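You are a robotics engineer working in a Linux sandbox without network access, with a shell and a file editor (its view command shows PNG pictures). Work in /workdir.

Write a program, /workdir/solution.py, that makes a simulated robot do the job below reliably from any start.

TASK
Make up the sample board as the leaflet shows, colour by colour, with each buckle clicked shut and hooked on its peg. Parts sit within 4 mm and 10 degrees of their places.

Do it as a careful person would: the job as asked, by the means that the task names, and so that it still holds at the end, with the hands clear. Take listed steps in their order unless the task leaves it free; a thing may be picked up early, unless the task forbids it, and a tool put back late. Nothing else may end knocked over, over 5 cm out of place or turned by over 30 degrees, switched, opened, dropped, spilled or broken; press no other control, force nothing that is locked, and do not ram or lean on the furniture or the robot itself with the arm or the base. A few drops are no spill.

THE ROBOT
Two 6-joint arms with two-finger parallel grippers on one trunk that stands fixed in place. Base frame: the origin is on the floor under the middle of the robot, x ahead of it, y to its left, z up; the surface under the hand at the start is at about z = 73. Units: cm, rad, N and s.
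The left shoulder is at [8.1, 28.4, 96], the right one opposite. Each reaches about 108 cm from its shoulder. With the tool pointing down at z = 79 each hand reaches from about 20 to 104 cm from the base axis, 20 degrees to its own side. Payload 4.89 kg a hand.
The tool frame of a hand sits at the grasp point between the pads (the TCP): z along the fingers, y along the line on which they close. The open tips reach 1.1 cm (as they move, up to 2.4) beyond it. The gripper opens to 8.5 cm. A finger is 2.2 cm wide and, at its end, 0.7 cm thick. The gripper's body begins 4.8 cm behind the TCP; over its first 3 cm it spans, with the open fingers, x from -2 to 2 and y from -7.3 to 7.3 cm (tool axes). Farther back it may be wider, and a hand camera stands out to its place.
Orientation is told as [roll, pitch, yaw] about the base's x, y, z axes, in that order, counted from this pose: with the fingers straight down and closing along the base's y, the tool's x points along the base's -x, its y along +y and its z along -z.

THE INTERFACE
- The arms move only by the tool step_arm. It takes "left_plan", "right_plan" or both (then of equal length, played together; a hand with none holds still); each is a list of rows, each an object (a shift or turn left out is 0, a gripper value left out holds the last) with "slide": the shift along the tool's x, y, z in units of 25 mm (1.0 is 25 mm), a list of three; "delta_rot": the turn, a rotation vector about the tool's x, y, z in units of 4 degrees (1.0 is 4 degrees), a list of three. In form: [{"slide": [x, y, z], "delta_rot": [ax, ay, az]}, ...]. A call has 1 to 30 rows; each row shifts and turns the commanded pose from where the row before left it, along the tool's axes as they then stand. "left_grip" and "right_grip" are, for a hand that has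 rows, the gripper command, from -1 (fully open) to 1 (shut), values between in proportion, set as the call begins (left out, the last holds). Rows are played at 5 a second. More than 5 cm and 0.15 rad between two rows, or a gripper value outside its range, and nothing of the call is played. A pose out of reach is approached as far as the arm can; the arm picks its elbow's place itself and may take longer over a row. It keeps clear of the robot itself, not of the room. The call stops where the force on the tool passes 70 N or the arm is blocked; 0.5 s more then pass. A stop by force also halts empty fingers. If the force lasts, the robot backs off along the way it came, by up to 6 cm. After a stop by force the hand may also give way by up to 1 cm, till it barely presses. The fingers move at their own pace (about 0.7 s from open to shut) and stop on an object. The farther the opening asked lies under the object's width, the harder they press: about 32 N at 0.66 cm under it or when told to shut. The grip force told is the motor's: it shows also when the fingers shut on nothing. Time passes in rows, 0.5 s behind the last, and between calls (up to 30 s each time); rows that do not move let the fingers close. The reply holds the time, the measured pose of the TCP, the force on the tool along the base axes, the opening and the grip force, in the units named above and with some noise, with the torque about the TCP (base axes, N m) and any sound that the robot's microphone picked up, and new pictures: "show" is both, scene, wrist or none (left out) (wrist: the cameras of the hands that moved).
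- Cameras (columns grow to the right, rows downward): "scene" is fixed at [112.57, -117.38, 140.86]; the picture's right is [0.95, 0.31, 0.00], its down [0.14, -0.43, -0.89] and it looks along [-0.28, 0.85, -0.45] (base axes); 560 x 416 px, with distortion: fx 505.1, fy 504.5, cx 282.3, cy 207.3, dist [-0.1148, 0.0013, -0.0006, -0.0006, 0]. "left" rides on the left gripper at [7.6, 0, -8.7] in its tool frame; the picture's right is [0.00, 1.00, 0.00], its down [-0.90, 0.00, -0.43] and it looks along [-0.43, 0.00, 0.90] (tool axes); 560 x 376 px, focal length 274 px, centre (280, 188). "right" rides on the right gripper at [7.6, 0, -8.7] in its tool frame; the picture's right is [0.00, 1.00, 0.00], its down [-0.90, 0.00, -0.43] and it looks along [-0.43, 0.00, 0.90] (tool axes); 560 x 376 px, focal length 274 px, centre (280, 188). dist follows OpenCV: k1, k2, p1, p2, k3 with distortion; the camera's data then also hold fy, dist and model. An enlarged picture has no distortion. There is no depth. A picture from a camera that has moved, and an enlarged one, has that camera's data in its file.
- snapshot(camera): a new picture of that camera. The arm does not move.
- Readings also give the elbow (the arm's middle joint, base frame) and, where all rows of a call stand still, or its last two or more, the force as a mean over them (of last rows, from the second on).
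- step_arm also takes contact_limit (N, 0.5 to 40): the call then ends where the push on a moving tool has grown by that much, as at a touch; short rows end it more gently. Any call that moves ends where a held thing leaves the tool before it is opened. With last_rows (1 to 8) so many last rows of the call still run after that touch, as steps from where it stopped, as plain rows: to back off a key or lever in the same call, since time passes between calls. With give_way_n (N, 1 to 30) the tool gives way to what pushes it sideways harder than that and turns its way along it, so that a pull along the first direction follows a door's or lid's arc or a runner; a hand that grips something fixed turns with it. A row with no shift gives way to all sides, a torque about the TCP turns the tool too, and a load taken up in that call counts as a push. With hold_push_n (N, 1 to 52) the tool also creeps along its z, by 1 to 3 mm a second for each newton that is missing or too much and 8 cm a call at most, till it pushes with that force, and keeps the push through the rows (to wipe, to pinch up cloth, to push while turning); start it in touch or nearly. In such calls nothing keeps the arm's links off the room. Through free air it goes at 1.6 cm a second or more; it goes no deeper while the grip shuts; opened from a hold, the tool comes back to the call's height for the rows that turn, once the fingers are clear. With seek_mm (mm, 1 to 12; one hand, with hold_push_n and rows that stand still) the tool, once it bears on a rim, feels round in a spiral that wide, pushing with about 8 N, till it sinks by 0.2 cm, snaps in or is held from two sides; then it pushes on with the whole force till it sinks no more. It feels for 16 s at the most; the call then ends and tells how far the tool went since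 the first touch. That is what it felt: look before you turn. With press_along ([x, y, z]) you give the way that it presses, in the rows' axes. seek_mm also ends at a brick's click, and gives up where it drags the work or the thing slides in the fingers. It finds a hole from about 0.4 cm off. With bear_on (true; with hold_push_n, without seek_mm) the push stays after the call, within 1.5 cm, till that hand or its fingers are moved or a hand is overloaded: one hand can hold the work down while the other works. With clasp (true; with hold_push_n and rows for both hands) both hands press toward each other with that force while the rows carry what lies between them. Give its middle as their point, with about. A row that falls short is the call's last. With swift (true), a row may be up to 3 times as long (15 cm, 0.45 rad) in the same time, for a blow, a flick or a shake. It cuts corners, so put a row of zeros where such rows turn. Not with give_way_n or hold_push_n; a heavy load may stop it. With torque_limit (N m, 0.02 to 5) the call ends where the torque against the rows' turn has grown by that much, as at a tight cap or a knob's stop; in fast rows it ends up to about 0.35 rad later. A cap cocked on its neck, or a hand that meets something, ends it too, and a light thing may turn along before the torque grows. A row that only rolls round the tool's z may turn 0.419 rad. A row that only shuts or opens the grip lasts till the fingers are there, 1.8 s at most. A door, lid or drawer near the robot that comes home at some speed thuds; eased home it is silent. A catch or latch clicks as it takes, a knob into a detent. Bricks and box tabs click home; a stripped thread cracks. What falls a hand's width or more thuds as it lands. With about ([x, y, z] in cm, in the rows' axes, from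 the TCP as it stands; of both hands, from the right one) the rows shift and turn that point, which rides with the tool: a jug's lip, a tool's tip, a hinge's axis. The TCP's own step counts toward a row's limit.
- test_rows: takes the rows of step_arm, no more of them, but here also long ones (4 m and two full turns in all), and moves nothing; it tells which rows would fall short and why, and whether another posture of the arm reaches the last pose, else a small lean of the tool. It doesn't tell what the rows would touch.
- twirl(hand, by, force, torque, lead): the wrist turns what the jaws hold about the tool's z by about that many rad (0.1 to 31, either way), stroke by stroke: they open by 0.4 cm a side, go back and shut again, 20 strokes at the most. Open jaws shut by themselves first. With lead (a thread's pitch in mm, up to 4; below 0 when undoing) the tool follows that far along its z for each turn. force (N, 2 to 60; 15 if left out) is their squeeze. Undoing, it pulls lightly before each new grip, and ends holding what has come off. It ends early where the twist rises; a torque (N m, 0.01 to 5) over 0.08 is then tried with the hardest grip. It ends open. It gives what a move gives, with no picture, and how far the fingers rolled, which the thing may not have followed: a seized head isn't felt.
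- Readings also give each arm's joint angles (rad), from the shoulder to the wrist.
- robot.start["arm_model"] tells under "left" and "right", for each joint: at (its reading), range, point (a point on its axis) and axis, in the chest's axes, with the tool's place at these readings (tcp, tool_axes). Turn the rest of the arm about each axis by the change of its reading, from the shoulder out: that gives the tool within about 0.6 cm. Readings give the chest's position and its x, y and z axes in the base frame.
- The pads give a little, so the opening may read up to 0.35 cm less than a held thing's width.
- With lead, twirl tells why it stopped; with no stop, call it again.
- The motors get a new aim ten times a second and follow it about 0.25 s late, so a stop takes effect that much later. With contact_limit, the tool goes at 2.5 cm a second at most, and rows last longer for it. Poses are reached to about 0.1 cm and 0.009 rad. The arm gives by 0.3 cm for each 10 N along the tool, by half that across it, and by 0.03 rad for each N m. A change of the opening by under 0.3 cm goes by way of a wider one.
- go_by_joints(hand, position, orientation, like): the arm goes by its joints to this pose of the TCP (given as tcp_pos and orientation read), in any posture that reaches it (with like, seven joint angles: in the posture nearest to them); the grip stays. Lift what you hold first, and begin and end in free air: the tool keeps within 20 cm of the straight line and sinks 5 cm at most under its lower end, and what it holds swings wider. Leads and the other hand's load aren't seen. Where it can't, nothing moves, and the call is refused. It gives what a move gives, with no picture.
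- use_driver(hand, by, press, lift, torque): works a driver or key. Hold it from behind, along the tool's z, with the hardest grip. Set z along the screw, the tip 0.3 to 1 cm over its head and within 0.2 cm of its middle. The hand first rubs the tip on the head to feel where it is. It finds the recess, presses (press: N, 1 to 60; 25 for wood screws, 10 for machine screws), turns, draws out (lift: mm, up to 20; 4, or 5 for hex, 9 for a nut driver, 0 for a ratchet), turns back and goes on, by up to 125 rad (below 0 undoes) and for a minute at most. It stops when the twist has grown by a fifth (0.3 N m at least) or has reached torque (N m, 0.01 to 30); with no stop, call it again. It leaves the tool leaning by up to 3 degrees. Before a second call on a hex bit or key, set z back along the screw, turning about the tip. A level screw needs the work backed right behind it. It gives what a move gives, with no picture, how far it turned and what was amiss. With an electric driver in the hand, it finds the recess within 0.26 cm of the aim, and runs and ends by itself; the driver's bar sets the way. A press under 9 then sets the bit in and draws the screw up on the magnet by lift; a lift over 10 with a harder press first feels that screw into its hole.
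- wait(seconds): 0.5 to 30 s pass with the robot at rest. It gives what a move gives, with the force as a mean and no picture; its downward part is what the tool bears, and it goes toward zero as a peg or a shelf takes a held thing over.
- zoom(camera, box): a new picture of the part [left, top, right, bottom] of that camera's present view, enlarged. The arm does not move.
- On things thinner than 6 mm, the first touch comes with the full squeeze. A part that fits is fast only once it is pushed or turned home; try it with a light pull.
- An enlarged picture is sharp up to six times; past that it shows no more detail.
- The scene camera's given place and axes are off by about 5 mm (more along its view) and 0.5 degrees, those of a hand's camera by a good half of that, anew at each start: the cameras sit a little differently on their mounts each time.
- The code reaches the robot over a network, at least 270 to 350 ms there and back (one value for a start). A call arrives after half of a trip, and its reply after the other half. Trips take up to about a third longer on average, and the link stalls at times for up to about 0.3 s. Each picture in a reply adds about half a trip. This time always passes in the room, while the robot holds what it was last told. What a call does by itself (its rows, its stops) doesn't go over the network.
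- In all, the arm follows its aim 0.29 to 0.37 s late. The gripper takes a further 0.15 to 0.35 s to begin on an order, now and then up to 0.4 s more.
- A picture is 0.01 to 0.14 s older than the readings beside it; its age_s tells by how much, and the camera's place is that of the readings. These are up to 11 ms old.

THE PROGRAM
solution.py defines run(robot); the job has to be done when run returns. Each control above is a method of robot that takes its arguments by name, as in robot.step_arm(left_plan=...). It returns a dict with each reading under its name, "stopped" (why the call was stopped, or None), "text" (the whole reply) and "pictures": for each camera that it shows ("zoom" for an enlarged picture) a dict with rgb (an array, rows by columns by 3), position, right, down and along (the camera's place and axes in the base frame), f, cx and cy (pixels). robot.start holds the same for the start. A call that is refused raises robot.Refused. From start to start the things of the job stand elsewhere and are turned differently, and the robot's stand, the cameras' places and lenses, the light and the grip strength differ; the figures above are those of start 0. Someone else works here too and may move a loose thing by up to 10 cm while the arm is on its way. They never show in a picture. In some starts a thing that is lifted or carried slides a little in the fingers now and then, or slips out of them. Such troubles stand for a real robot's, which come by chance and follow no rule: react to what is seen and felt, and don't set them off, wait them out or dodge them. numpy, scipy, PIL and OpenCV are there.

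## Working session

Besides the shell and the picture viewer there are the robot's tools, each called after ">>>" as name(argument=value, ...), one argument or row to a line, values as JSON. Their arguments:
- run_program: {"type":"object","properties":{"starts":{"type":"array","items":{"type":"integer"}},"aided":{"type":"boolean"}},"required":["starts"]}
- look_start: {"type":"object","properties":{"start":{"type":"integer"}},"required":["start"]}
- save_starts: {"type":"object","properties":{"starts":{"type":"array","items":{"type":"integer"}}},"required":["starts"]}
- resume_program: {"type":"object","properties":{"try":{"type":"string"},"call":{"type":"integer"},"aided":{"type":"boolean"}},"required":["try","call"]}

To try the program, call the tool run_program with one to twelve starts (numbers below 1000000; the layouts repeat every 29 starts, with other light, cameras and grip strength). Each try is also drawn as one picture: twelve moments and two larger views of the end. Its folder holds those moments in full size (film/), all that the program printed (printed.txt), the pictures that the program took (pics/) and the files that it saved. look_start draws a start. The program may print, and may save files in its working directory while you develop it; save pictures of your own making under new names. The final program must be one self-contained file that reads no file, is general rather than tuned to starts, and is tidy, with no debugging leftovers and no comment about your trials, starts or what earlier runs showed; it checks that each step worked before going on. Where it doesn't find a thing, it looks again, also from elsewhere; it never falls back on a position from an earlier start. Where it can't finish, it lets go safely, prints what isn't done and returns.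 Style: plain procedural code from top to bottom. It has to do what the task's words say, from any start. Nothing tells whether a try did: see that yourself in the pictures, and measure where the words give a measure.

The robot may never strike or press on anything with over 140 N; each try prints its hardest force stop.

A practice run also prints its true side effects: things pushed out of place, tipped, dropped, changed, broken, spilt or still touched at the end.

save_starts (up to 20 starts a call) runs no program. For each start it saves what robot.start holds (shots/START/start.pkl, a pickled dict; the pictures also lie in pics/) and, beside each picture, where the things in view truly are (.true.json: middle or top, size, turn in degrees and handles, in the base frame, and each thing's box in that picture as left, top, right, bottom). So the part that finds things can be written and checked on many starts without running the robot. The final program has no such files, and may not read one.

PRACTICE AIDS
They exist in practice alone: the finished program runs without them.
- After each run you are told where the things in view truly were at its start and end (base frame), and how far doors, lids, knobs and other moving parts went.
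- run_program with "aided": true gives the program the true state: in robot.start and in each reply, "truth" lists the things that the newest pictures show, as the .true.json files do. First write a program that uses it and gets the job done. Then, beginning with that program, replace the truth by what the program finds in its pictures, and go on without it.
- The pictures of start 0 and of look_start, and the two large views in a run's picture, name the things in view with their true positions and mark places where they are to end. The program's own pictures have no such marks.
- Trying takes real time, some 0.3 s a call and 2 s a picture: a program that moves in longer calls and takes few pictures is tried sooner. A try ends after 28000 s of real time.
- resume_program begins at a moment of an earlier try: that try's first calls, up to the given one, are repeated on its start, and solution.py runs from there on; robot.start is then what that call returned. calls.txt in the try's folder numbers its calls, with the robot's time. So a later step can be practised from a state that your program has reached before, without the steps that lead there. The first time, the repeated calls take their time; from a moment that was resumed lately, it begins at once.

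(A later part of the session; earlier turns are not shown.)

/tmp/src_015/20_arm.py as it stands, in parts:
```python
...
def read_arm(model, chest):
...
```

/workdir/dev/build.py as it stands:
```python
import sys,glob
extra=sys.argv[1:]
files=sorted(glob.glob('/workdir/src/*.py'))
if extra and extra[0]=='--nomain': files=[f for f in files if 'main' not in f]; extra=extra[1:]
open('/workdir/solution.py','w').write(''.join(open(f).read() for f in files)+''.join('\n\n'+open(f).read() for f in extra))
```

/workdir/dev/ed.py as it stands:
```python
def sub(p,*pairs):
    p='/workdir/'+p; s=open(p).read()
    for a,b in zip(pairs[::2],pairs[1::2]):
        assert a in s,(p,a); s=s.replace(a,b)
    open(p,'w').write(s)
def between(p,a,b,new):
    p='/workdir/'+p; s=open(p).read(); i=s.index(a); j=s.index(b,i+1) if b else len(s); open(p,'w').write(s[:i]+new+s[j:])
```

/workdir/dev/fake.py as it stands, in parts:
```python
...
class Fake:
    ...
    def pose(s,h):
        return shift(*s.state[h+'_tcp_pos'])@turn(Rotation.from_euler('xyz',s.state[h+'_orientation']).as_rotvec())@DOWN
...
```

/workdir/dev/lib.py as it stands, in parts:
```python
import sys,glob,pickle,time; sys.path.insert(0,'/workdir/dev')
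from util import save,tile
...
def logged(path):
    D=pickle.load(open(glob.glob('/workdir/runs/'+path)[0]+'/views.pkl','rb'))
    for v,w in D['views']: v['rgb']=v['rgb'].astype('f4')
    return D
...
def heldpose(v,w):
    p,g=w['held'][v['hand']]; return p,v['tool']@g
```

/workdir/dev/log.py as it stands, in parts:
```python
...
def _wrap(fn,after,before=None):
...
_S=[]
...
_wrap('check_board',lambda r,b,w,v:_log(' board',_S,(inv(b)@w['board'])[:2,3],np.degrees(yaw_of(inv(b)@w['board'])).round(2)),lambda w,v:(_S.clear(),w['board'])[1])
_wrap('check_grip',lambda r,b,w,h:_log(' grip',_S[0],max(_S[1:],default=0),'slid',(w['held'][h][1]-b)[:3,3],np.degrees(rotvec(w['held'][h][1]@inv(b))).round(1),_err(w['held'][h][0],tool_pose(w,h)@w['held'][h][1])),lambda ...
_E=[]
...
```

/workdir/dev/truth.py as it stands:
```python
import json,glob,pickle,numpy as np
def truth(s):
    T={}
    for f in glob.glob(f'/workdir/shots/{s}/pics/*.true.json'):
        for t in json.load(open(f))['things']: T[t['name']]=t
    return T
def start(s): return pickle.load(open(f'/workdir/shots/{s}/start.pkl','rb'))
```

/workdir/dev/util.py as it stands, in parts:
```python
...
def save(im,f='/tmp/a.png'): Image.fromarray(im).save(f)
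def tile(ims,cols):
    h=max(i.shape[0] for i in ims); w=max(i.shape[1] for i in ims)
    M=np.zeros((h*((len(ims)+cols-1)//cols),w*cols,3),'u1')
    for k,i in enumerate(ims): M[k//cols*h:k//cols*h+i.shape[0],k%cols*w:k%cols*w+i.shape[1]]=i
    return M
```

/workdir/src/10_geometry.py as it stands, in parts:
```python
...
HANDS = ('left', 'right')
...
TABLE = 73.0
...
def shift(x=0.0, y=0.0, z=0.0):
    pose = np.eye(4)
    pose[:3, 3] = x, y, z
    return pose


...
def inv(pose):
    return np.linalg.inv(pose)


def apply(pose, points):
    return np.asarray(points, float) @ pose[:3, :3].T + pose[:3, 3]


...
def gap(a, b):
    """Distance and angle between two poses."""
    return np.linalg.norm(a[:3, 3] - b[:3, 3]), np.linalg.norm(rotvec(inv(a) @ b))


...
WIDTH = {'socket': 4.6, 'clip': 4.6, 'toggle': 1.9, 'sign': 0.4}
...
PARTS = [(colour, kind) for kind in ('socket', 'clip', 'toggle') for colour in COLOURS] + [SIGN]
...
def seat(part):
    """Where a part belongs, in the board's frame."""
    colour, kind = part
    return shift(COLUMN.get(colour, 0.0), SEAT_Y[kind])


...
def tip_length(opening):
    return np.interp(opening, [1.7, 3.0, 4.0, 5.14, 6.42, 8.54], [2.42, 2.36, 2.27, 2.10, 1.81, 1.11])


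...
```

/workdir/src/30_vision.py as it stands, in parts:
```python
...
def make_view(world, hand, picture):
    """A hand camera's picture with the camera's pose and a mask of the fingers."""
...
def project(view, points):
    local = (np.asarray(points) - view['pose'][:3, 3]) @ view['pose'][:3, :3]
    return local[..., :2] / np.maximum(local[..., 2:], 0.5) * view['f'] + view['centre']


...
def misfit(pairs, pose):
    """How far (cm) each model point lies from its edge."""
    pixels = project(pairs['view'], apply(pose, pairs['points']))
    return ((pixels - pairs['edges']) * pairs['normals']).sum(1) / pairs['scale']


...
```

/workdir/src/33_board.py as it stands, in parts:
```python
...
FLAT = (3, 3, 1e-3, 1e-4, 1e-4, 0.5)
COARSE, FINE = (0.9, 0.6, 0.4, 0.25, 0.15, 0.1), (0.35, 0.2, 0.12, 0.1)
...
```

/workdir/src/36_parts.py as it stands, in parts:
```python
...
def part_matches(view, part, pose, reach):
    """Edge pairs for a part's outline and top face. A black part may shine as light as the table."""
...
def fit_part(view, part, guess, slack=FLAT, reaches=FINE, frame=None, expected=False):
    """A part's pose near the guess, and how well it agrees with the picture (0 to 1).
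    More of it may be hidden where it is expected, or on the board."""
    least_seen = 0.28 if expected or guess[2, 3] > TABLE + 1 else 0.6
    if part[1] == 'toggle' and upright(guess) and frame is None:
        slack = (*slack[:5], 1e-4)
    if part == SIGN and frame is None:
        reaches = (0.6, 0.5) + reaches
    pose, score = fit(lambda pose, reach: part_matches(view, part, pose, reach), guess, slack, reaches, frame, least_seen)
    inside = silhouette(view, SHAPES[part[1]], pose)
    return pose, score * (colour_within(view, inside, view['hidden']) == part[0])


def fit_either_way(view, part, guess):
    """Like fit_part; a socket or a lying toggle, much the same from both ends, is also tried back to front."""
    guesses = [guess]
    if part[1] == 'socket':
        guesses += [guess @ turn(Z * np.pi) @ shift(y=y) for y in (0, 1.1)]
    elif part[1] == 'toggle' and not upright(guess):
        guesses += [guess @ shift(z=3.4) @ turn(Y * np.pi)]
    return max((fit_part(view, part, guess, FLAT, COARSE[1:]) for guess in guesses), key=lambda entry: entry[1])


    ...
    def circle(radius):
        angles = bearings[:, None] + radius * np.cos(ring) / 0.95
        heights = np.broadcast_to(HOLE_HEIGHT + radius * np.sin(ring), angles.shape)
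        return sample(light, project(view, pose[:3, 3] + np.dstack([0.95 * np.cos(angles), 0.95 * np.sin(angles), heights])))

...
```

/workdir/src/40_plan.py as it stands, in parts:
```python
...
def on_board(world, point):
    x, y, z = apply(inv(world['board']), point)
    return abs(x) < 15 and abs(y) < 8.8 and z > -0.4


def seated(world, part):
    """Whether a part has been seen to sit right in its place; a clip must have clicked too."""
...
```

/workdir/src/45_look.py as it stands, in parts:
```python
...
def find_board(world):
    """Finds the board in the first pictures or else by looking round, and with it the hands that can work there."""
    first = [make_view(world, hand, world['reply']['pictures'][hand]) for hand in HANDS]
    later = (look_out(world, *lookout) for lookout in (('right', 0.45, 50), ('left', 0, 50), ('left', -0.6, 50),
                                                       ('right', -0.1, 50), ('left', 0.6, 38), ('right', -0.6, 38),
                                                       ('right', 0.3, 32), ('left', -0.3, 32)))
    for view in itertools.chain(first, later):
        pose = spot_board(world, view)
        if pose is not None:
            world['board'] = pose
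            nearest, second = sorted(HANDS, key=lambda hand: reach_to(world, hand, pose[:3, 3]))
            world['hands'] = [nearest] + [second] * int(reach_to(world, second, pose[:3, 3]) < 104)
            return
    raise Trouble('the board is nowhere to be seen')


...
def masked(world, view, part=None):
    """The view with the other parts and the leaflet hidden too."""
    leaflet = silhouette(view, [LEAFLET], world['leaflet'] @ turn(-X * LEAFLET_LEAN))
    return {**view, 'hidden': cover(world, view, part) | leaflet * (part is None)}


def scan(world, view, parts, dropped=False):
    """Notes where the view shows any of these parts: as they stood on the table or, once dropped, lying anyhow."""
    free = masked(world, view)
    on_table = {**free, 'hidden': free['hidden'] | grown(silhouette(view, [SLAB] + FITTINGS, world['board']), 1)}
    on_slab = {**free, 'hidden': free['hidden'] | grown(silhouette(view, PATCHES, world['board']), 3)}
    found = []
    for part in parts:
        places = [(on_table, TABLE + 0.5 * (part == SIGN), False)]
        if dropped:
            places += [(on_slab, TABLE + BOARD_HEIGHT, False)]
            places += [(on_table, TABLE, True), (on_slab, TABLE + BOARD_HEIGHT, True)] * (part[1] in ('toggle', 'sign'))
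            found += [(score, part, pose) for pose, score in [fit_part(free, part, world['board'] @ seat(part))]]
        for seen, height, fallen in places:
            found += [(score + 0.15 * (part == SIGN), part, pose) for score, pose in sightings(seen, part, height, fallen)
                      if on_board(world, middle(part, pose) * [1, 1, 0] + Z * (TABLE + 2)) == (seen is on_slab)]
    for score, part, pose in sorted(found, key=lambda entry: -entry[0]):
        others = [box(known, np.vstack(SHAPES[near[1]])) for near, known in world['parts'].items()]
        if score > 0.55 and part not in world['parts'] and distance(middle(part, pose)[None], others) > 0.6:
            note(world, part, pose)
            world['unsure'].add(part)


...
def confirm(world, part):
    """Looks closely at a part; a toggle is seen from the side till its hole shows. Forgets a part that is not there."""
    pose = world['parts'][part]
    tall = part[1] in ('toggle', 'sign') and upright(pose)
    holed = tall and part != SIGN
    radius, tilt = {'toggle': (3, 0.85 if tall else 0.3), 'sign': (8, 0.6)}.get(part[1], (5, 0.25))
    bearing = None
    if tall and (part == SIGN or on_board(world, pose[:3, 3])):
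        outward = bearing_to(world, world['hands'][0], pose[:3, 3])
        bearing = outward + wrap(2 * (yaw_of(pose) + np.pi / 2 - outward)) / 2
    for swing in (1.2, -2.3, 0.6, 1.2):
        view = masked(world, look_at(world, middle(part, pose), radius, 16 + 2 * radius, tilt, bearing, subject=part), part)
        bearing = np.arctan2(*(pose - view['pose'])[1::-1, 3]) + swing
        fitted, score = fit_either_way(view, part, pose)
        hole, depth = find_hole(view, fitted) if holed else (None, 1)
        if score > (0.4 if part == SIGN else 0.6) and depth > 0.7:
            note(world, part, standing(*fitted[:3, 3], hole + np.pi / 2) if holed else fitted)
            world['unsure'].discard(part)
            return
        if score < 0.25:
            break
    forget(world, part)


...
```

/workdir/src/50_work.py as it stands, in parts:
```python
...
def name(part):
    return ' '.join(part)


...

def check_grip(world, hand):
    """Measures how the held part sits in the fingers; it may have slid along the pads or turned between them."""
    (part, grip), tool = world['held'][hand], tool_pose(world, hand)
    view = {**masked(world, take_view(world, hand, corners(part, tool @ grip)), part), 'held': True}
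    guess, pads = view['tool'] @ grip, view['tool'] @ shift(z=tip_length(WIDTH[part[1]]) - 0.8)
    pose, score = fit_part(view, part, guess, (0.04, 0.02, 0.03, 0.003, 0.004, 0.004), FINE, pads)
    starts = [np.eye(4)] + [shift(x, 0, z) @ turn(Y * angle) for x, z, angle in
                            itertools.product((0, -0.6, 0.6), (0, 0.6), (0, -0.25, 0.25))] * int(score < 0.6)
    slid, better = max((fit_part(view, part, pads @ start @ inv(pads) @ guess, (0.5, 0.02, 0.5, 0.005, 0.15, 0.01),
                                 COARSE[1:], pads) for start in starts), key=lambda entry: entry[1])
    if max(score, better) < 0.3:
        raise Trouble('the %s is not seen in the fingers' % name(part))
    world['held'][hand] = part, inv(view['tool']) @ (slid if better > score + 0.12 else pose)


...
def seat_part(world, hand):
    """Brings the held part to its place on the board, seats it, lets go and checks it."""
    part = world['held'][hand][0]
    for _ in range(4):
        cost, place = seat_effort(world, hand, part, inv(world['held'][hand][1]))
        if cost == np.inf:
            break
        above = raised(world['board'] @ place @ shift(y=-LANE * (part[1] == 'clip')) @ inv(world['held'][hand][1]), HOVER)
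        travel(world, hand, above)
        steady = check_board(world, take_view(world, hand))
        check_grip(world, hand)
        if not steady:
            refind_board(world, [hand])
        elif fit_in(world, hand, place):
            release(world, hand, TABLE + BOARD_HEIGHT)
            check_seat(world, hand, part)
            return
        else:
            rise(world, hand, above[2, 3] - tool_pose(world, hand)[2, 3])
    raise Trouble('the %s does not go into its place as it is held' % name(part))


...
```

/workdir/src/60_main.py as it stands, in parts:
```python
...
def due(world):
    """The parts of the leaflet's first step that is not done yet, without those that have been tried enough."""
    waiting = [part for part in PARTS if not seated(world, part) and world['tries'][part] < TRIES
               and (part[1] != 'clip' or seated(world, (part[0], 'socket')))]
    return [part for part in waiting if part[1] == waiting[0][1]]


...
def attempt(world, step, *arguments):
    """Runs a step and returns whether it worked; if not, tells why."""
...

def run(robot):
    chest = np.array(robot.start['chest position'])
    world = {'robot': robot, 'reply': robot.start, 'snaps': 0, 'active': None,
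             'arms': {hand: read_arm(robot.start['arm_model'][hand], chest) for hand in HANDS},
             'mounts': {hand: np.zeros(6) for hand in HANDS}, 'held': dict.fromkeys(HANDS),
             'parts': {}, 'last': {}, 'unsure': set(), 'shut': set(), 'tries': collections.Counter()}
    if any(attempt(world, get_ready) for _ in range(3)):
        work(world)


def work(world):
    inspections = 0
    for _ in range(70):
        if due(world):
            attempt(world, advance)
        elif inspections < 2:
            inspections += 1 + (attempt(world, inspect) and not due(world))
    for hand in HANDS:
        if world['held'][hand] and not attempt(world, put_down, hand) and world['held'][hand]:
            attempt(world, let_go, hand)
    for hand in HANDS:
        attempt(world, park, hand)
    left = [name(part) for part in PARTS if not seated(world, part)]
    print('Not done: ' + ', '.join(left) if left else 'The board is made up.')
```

```bash
cd /workdir && cat > /tmp/e.py <<'E'
import sys; sys.path.insert(0,'/workdir/dev')
from ed import *
sub('src/36_parts.py',"""    More of it may be hidden where it is expected, or on the board.\"\"\"
    least_seen = 0.28 if expected or guess[2, 3] > TABLE + 1 else 0.6
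""","""    More of it may be hidden where it is expected.\"\"\"
    least_seen = 0.28 if expected else 0.6
""","def fit_either_way(view, part, guess):","def fit_either_way(view, part, guess, expected=False):",
"    return max((fit_part(view, part, guess, FLAT, COARSE[1:]) for guess in guesses), key=lambda entry: entry[1])",
"    fits = [fit_part(view, part, guess, FLAT, COARSE[1:], None, expected) for guess in guesses]\n    return max(fits, key=lambda entry: entry[1])")
sub('src/45_look.py',"fit_either_way(view, part, pose)","fit_either_way(view, part, pose, on_board(world, pose[:3, 3]))",
"            found += [(score, part, pose) for pose, score in [fit_part(free, part, world['board'] @ seat(part))]]\n",
"            pose, score = fit_part(free, part, world['board'] @ seat(part), expected=True)\n            found.append((score, part, pose))\n",
"    first = [make_view(world, hand, world['reply']['pictures'][hand]) for hand in HANDS]",
"    pictures = world['reply'].get('pictures') or {}\n    first = [make_view(world, hand, pictures[hand]) for hand in HANDS if hand in pictures]")
sub('src/50_work.py',"FINE, pads)","FINE, pads, True)","COARSE[1:], pads) for","COARSE[1:], pads, True) for")
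between('src/60_main.py','def run(robot):',None,'''def work(world):
    """Works till nothing is due and a last look over the board agrees."""
    inspections = 0
    for _ in range(80):
        if due(world):
            attempt(world, advance)
        elif inspections == 3 or attempt(world, inspect) and not due(world):
            return
        else:
            inspections += 1


def run(robot):
    chest = np.array(robot.start['chest position'])
    world = {'robot': robot, 'reply': robot.start, 'snaps': 0, 'active': None,
             'arms': {hand: read_arm(robot.start['arm_model'][hand], chest) for hand in HANDS},
             'mounts': {hand: np.zeros(6) for hand in HANDS}, 'held': dict.fromkeys(HANDS),
             'parts': {}, 'last': {}, 'unsure': set(), 'shut': set(), 'tries': collections.Counter()}
    if any(attempt(world, get_ready) for _ in range(3)):
        work(world)
    for hand, step in itertools.product(HANDS, (put_down, let_go)):
        if world['held'][hand]:
            attempt(world, step, hand)
    for hand in HANDS:
        attempt(world, park, hand)
    undone = [name(part) for part in PARTS if not seated(world, part)]
    print('Not done: ' + ', '.join(undone) if undone else 'The board is made up.')
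''')
E
python3 /tmp/e.py; cat > /tmp/t.py <<'E'
import sys; sys.path.insert(0,'/workdir/dev')
from lib import *
import lib
for run in ('015_start0','015_start3'):
  D=logged(run)
  for i,(v,w) in enumerate(D['views']):
    h=v['hand']
    if w['held'][h] and v['f']>400:
        lib.take_view=lambda *a:v
        S=[]; f0=lib.fit_part
        def fp(*a,**k): r=f0(*a,**k); S.append(round(r[1],2)); return r
        lib.fit_part=fp; g=w['held'][h][1]
        try: lib.check_grip(w,h)
        except Trouble as e: print(e)
        lib.fit_part=f0
        print(run,i,name(w['held'][h][0]),S[0],max(S[1:]),(w['held'][h][1]-g)[:3,3],np.degrees(gap(w['held'][h][1],g)[1]).round(1))
D=logged('015_start0'); v,w=D['views'][100]; w['unsure']=set(); 
for p in list(w['parts']):
    if on_board(w,w['parts'][p][:3,3]): print(name(p),fit_part(masked(w,v,p),p,w['parts'][p],FLAT,COARSE[1:],expected=True)[1])
E
OMP_NUM_THREADS=1 python3 /tmp/t.py 2>&1 | cut -c1-120
```

```text
015_start0 24 yellow socket 0.9 0.94 [ 0.01  -0.006  0.045] 0.3
015_start0 28 black socket 0.97 0.8 [-0.035  0.009  0.054] 0.1
015_start0 32 red socket 0.85 0.92 [-0.014  0.003  0.038] 0.2
015_start0 36 green socket 0.93 0.9 [0.016 0.003 0.041] 0.2
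015_start0 38 green socket 0.9 0.95 [-0.014 -0.001  0.029] 0.1
015_start0 42 red clip 0.71 0.79 [-0.03   0.005  0.026] 0.2
015_start0 44 red clip 0.79 0.79 [-0.033  0.003  0.017] 0.1
015_start0 45 red clip 0.5 0.71 [0.303 0.    1.288] 25.5
015_start0 47 red clip 0.76 0.79 [-0.001  0.004  0.019] 0.1
015_start0 51 yellow clip 0.71 0.64 [-0.009  0.006  0.03 ] 0.1
015_start0 55 green clip 0.64 0.71 [-0.001  0.003  0.035] 0.2
015_start0 59 black clip 0.82 0.82 [0.074 0.02  0.053] 0.2
015_start0 69 red toggle 0.61 0.67 [0.007 0.001 0.002] 0.0
015_start0 70 red toggle 0.94 1.0 [0.014 0.001 0.014] 0.0
015_start0 75 red toggle 0.98 1.0 [ 0.012 -0.007  0.012] 0.0
015_start0 79 yellow toggle 0.98 0.91 [-0.008  0.008  0.002] 0.0
015_start0 81 yellow toggle 0.95 0.98 [-0.003  0.008  0.002] 0.0
015_start0 83 yellow toggle 1.0 0.95 [-0.002  0.006  0.002] 0.0
015_start0 85 yellow toggle 0.98 0.95 [-0.001  0.005  0.002] 0.0
015_start0 87 yellow toggle 1.0 0.97 [-0.001  0.003  0.002] 0.0
015_start0 89 yellow toggle 0.98 0.91 [-0.     0.002  0.002] 0.0
015_start0 90 yellow toggle 0.81 0.98 [-0.002  0.002 -0.034] 2.0
015_start0 95 yellow toggle 0.96 0.98 [-0.027  0.003 -0.006] 0.0
015_start0 99 green toggle 0.9 0.96 [-0.019  0.006  0.005] 0.0
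015_start3 15 yellow socket 0.85 0.95 [-0.038  0.002  0.008] 0.2
015_start3 19 black socket 0.9 0.96 [0.016 0.003 0.033] 0.2
015_start3 23 green socket 0.92 0.93 [ 0.029 -0.014  0.064] 0.2
015_start3 26 red socket 0.91 0.94 [-0.008 -0.018  0.039] 0.2
015_start3 29 red socket 0.82 0.92 [-0.003  0.005  0.022] 0.2
015_start3 33 red clip 0.73 0.66 [-0.081  0.003 -0.01 ] 0.1
015_start3 35 red clip 0.7 0.7 [-0.015  0.001  0.006] 0.1
015_start3 38 red clip 0.67 0.68 [-0.014 -0.001 -0.002] 0.0
015_start3 40 red clip 0.77 0.68 [-0.004  0.     0.004] 0.0
015_start3 42 red clip 0.74 0.73 [0.003 0.003 0.007] 0.0
015_start3 45 red clip 0.71 0.69 [-0.007 -0.002  0.005] 0.0
015_start3 46 red clip 0.74 0.7 [0.002 0.01  0.005] 0.1
015_start3 49 red clip 0.71 0.69 [0.039 0.008 0.066] 0.1
015_start3 52 red clip 0.72 0.73 [-0.017 -0.     0.029] 0.1
015_start3 54 red clip 0.69 0.75 [-0.014 -0.003  0.023] 0.2
015_start3 58 green clip 0.73 0.74 [-0.015 -0.007  0.017] 0.1
015_start3 61 green clip 0.63 0.72 [0.051 0.008 0.067] 0.1
015_start3 65 red clip 0.62 0.64 [ 0.023 -0.017  0.029] 0.2
015_start3 67 red clip 0.64 0.63 [-0.021 -0.004  0.018] 0.1
015_start3 70 red clip 0.65 0.63 [-0.009 -0.001  0.009] 0.1
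015_start3 72 red clip 0.63 0.64 [-0.017  0.004  0.007] 0.1
015_start3 75 red clip 0.67 0.64 [-0.012  0.002  0.007] 0.1
015_start3 77 red clip 0.61 0.67 [-0.009  0.002  0.004] 0.1
yellow socket 0.6666666666666666
black socket 0.8878048780487805
red socket 0.0
green socket 0.8317307692307693
red clip 0.0
yellow clip 0.0
green clip 0.6006944444444444
black clip 0.7956989247311828
red toggle 0.0
yellow toggle 0.9333333333333333
green toggle 0.75
```

```bash
cd /workdir && cat >> dev/lib.py <<'E'
def agreement(v,part,P,scale=1,reach=0.1):
    im=cv2.resize(np.clip(v['rgb'],0,255).astype('u1'),None,fx=scale,fy=scale,interpolation=cv2.INTER_CUBIC)
    for pr in part_matches(v,part,P,reach):
        ok=pr['found']&(abs(misfit(pr,P))<0.035+2*pr['noise'])
        for u,o in zip((project(v,apply(P,pr['points']))+.5)*scale-.5,ok): cv2.circle(im,tuple(np.round(u*16).astype(int).tolist()),18,(0,255,255) if o else (255,0,255),-1,cv2.LINE_AA,4)
    return im
E
cat > /tmp/t.py <<'E'
import sys; sys.path.insert(0,'/workdir/dev')
from lib import *
ims=[]
for run,i in (('015_start0',55),('015_start0',51),('015_start3',77),('015_start3',61)):
    v,w=logged(run)['views'][i]; p,P=heldpose(v,w)
    ims.append(agreement({**masked(w,v,p),'held':True},p,P,1.4))
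save(tile(ims,2))
E
OMP_NUM_THREADS=1 python3 /tmp/t.py
```

```text
(no output)
```

View /tmp/a.png

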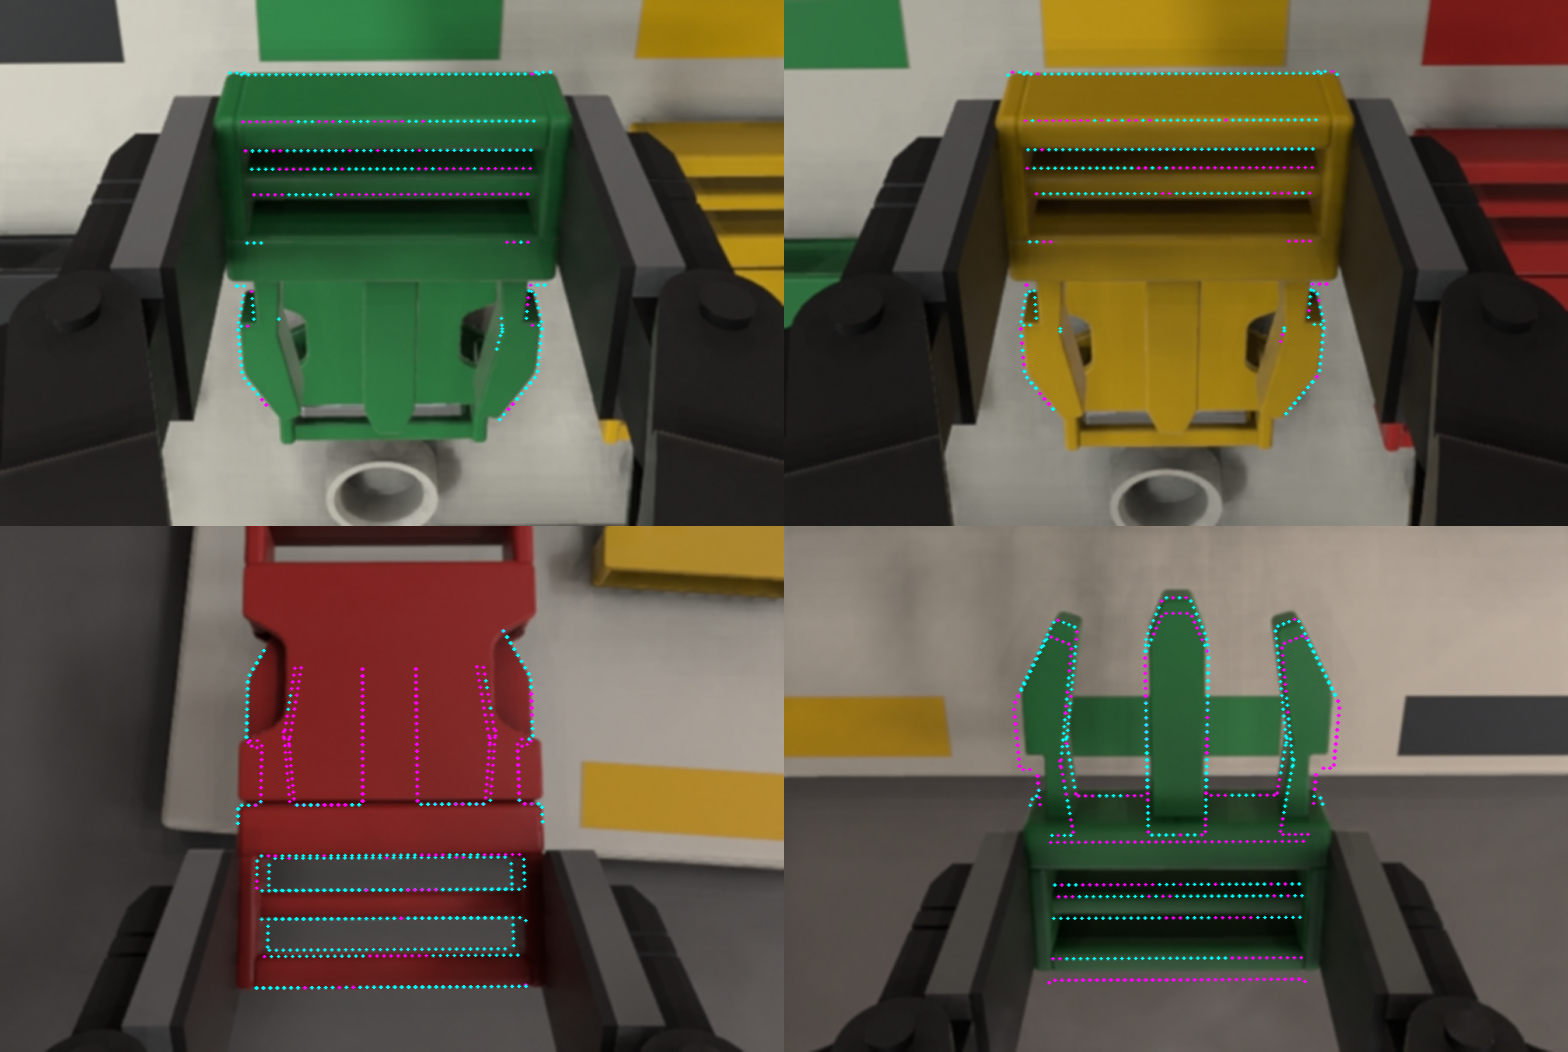

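```bash
cd /workdir && cat > /tmp/t.py <<'E'
import sys; sys.path.insert(0,'/workdir/dev')
from lib import *
import lib
for run in ('015_start0','015_start3'):
  D=logged(run)
  for i,(v,w) in enumerate(D['views']):
    h=v['hand']
    if w['held'][h] and v['f']>400 and (run[-1]=='0' or i<34 or i in(58,61)):
        p,P=heldpose(v,w); vv={**masked(w,v,p),'held':True}; pads=v['tool']@shift(z=tip_length(WIDTH[p[1]])-0.8)
        a,sa=fit_part(vv,p,P,(0.04,0.02,0.03,0.003,0.004,0.004),FINE,pads,True)
        b,sb=fit_part(vv,p,P,(0.5,0.02,0.5,0.005,0.15,0.01),COARSE[1:],pads,True)
        c,sc=fit_part(vv,p,P,(0.1,0.02,0.08,0.003,0.02,0.005),COARSE[1:],pads,True)
        f=lambda q:'%s %.1f'%((inv(P)@q)[:3,3].round(2),np.degrees(gap(P,q)[1]))
        print(i,name(p),'%.2f %.2f %.2f'%(sa,sb,sc),f(a),f(b),f(c))
E
OMP_NUM_THREADS=1 python3 /tmp/t.py 2>&1 | cut -c1-140
```

```text
24 yellow socket 0.90 0.94 0.91 [-0.01  0.01 -0.04] 0.3 [-0.01 -0.01 -0.07] 0.4 [-0.01  0.   -0.06] 0.4
28 black socket 0.97 0.80 0.70 [-0.01  0.05 -0.04] 0.1 [-0.01  0.13 -0.  ] 4.1 [-0.01  0.12  0.02] 3.4
32 red socket 0.85 0.92 0.91 [-0.    0.03 -0.03] 0.2 [-0.    0.21 -0.11] 0.2 [-0.    0.13 -0.08] 0.2
36 green socket 0.93 0.90 0.94 [-0.    0.01 -0.04] 0.2 [-0.01  0.18 -0.11] 0.1 [-0.01  0.11 -0.08] 0.1
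38 green socket 0.90 0.95 0.91 [ 0.    0.03 -0.02] 0.1 [-0.01  0.2  -0.08] 0.3 [-0.01  0.12 -0.05] 0.1
42 red clip 0.71 0.79 0.79 [-0.    0.03 -0.03] 0.2 [-0.    0.05 -0.06] 0.8 [-0.01  0.04 -0.05] 0.7
44 red clip 0.79 0.79 0.67 [-0.    0.03 -0.02] 0.1 [-0.    0.05 -0.05] 0.9 [-0.01  0.03 -0.04] 0.7
45 red clip 0.50 0.55 0.33 [0.   0.   0.01] 0.0 [-0.   -0.22  0.48] 1.7 [-0.   -0.   -0.01] 0.3
47 red clip 0.76 0.79 0.77 [-0.    0.   -0.02] 0.1 [-0.   -0.02  0.  ] 1.1 [-0.01 -0.   -0.02] 0.6
51 yellow clip 0.71 0.64 0.67 [-0.01  0.01 -0.03] 0.1 [-0.01  0.04 -0.08] 0.3 [-0.01  0.03 -0.07] 0.3
55 green clip 0.64 0.71 0.84 [-0.    0.   -0.04] 0.2 [-0.   -0.01 -0.04] 1.0 [-0.    0.01 -0.05] 0.9
59 black clip 0.82 0.82 0.82 [ 0.02  0.08 -0.05] 0.2 [ 0.02  0.06 -0.11] 1.4 [ 0.02  0.06 -0.08] 0.8
69 red toggle 0.61 0.67 0.67 [ 0.   -0.01 -0.  ] 0.0 [ 0.   -0.01 -0.01] 0.0 [ 0.   -0.01 -0.  ] 0.0
70 red toggle 0.94 1.00 1.00 [ 0.   -0.02 -0.01] 0.0 [-0.   -0.   -0.01] 0.6 [ 0.   -0.   -0.02] 0.4
75 red toggle 0.98 1.00 0.94 [ 0.01 -0.01 -0.01] 0.0 [ 0.01  0.01 -0.04] 0.3 [ 0.01 -0.   -0.02] 0.3
79 yellow toggle 0.98 0.91 0.96 [-0.01  0.01 -0.  ] 0.0 [-0.01  0.02 -0.01] 0.3 [-0.01  0.02 -0.01] 0.2
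81 yellow toggle 0.95 0.98 0.96 [-0.01  0.   -0.  ] 0.0 [-0.01 -0.01  0.03] 1.0 [-0.01  0.01 -0.  ] 0.2
83 yellow toggle 1.00 0.95 0.93 [-0.01  0.   -0.  ] 0.0 [-0.01 -0.    0.03] 1.0 [-0.01  0.01 -0.  ] 0.1
85 yellow toggle 0.98 0.95 0.93 [-0.01  0.   -0.  ] 0.0 [-0.   -0.01  0.02] 0.8 [-0.01  0.01 -0.  ] 0.1
87 yellow toggle 1.00 0.97 0.97 [-0.  0. -0.] 0.0 [-0.   -0.01  0.03] 0.9 [-0.    0.01 -0.  ] 0.1
89 yellow toggle 0.98 0.91 0.97 [-0.  0. -0.] 0.0 [-0.   -0.01  0.02] 0.8 [-0.    0.01 -0.  ] 0.1
90 yellow toggle 0.81 0.98 0.95 [-0.   -0.   -0.01] 0.0 [-0.   -0.01  0.03] 2.0 [-0.    0.02 -0.02] 0.3
95 yellow toggle 0.96 0.98 0.96 [-0.    0.03  0.01] 0.0 [-0.    0.05 -0.01] 0.1 [-0.    0.04  0.01] 0.2
99 green toggle 0.90 0.96 0.89 [0.   0.02 0.  ] 0.0 [ 0.04  0.09 -0.04] 1.6 [ 0.02  0.05 -0.02] 0.5
15 yellow socket 0.85 0.95 0.96 [ 0.   -0.04 -0.01] 0.2 [-0.    0.02  0.05] 1.1 [ 0.   -0.03  0.  ] 0.5
19 black socket 0.90 0.96 0.94 [ 0.    0.04 -0.01] 0.2 [ 0.    0.05 -0.06] 1.2 [ 0.    0.05 -0.05] 0.9
23 green socket 0.92 0.93 0.90 [-0.01  0.05 -0.05] 0.2 [-0.01  0.02 -0.11] 0.7 [-0.01  0.03 -0.08] 0.3
26 red socket 0.91 0.94 0.90 [ 0.03 -0.02 -0.03] 0.2 [ 0.21 -0.01 -0.08] 0.2 [ 0.1  -0.01 -0.05] 0.3
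29 red socket 0.82 0.92 0.81 [ 0.01 -0.   -0.02] 0.2 [0.   0.04 0.03] 1.0 [ 0.    0.01 -0.01] 0.5
33 red clip 0.73 0.66 0.68 [ 0.   -0.08  0.01] 0.1 [-0.   -0.11 -0.03] 0.5 [ 0.   -0.1  -0.01] 0.4
58 green clip 0.73 0.74 0.74 [-0.01 -0.02 -0.02] 0.1 [-0.01 -0.04 -0.06] 0.9 [-0.01 -0.04 -0.04] 0.7
61 green clip 0.63 0.72 0.71 [ 0.01  0.05 -0.07] 0.1 [ 0.01 -0.08 -0.39] 4.7 [ 0.01 -0.03 -0.27] 3.0
```

```bash
cd /workdir && cat > /tmp/e.py <<'E'
import sys; sys.path.insert(0,'/workdir/dev')
from ed import *
sub('src/50_work.py','''def check_grip(world, hand):
    """Measures how the held part sits in the fingers; it may have slid along the pads or turned between them."""''',
'''def check_grip(world, hand, margin=0.12):
    """Measures how the held part sits in the fingers. It may have slid along the pads or turned between them,
    which is believed where it fits the picture better by the margin."""''',"better > score + 0.12","better > score + margin",
"    for _ in range(4):\n        cost, place","    for margin in (0.12, 0.04, 0, 0):\n        cost, place",
"        check_grip(world, hand)\n        if not steady","        check_grip(world, hand, margin)\n        if not steady")
sub('dev/log.py',"_wrap('check_grip',lambda r,b,w,h:","_wrap('check_grip',lambda r,b,w,h,*a:","lambda w,h:(_S.clear(),w['held'][h][1])[1])","lambda w,h,*a:(_S.clear(),w['held'][h][1])[1])")
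E
python3 /tmp/e.py; python3 dev/build.py dev/log.py
```

```text
(no output)
```

>>> run_program(
  starts=[3],
  aided=true,
)

```text
start 3: the program ran to its end; ended at 1048 s after 543 calls; force stops 0; side effects: none; picture: runs/016_start3/film.png
truly, at the start (base frame, cm): sample board middle [74.5, 48.5, 74.2], turned 7.0 degrees; red buckle socket middle [106.8, 53.5, 73.6], turned 39.0 degrees; red cord toggle middle [70.7, 31.6, 74.7], turned -106.0 degrees; yellow buckle socket middle [52.3, 56.4, 73.6], turned -4.0 degrees; yellow cord toggle middle [51.9, 41.2, 74.7], turned 81.0 degrees; green buckle socket middle [96.8, 58.3, 73.6], turned 6.0 degrees; green cord toggle middle [39.6, 31.1, 74.7], turned 109.0 degrees; black buckle socket middle [37.1, 50.1, 73.6], turned 12.0 degrees; black cord toggle middle [47.8, 50.3, 74.7], turned -143.0 degrees; blue sign middle [41.9, 60.2, 76.5], turned 59.0 degrees; red buckle clip middle [53.8, 47.6, 73.6], turned -7.0 degrees; yellow buckle clip middle [95.4, 47.1, 73.6], turned 8.0 degrees; green buckle clip middle [50.5, 32.0, 73.6], turned 36.0 degrees; black buckle clip middle [98.0, 32.3, 73.6], turned 11.0 degrees; sign rest middle [41.9, 60.2, 73.7], turned 59.0 degrees; green webbing roll middle [42.5, 81.8, 76.7], turned 90.0 degrees
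truly, at the end (base frame, cm): sample board middle [74.5, 48.9, 74.2], turned 6.0 degrees; red buckle socket middle [63.8, 47.5, 74.8], turned 7.0 degrees; red cord toggle middle [63.2, 52.2, 75.9], turned -1.0 degrees; yellow buckle socket middle [70.9, 48.3, 74.9], turned 6.0 degrees; yellow cord toggle middle [70.4, 53.0, 75.9], turned 6.0 degrees; green buckle socket middle [78.1, 49.0, 74.9], turned 6.0 degrees; green cord toggle middle [77.5, 53.8, 75.9], turned -175.0 degrees; black buckle socket middle [85.3, 49.9, 74.8], turned 6.0 degrees; black cord toggle middle [84.7, 54.6, 75.9], turned 6.0 degrees; blue sign middle [73.7, 56.4, 77.2], turned 6.0 degrees; red buckle clip middle [64.1, 45.3, 74.8], turned 7.0 degrees; yellow buckle clip middle [71.1, 46.1, 74.9], turned 6.0 degrees; green buckle clip middle [78.3, 46.8, 74.9], turned 6.0 degrees; black buckle clip middle [85.5, 47.7, 74.8], turned 6.0 degrees; sign rest middle [41.9, 60.2, 73.7], turned 59.0 degrees
stopped in row 12 (left hand): the held thing left the tool; the commanded pose is now the measured one
the blue sign has slipped out of the fingers
The board is made up.
```

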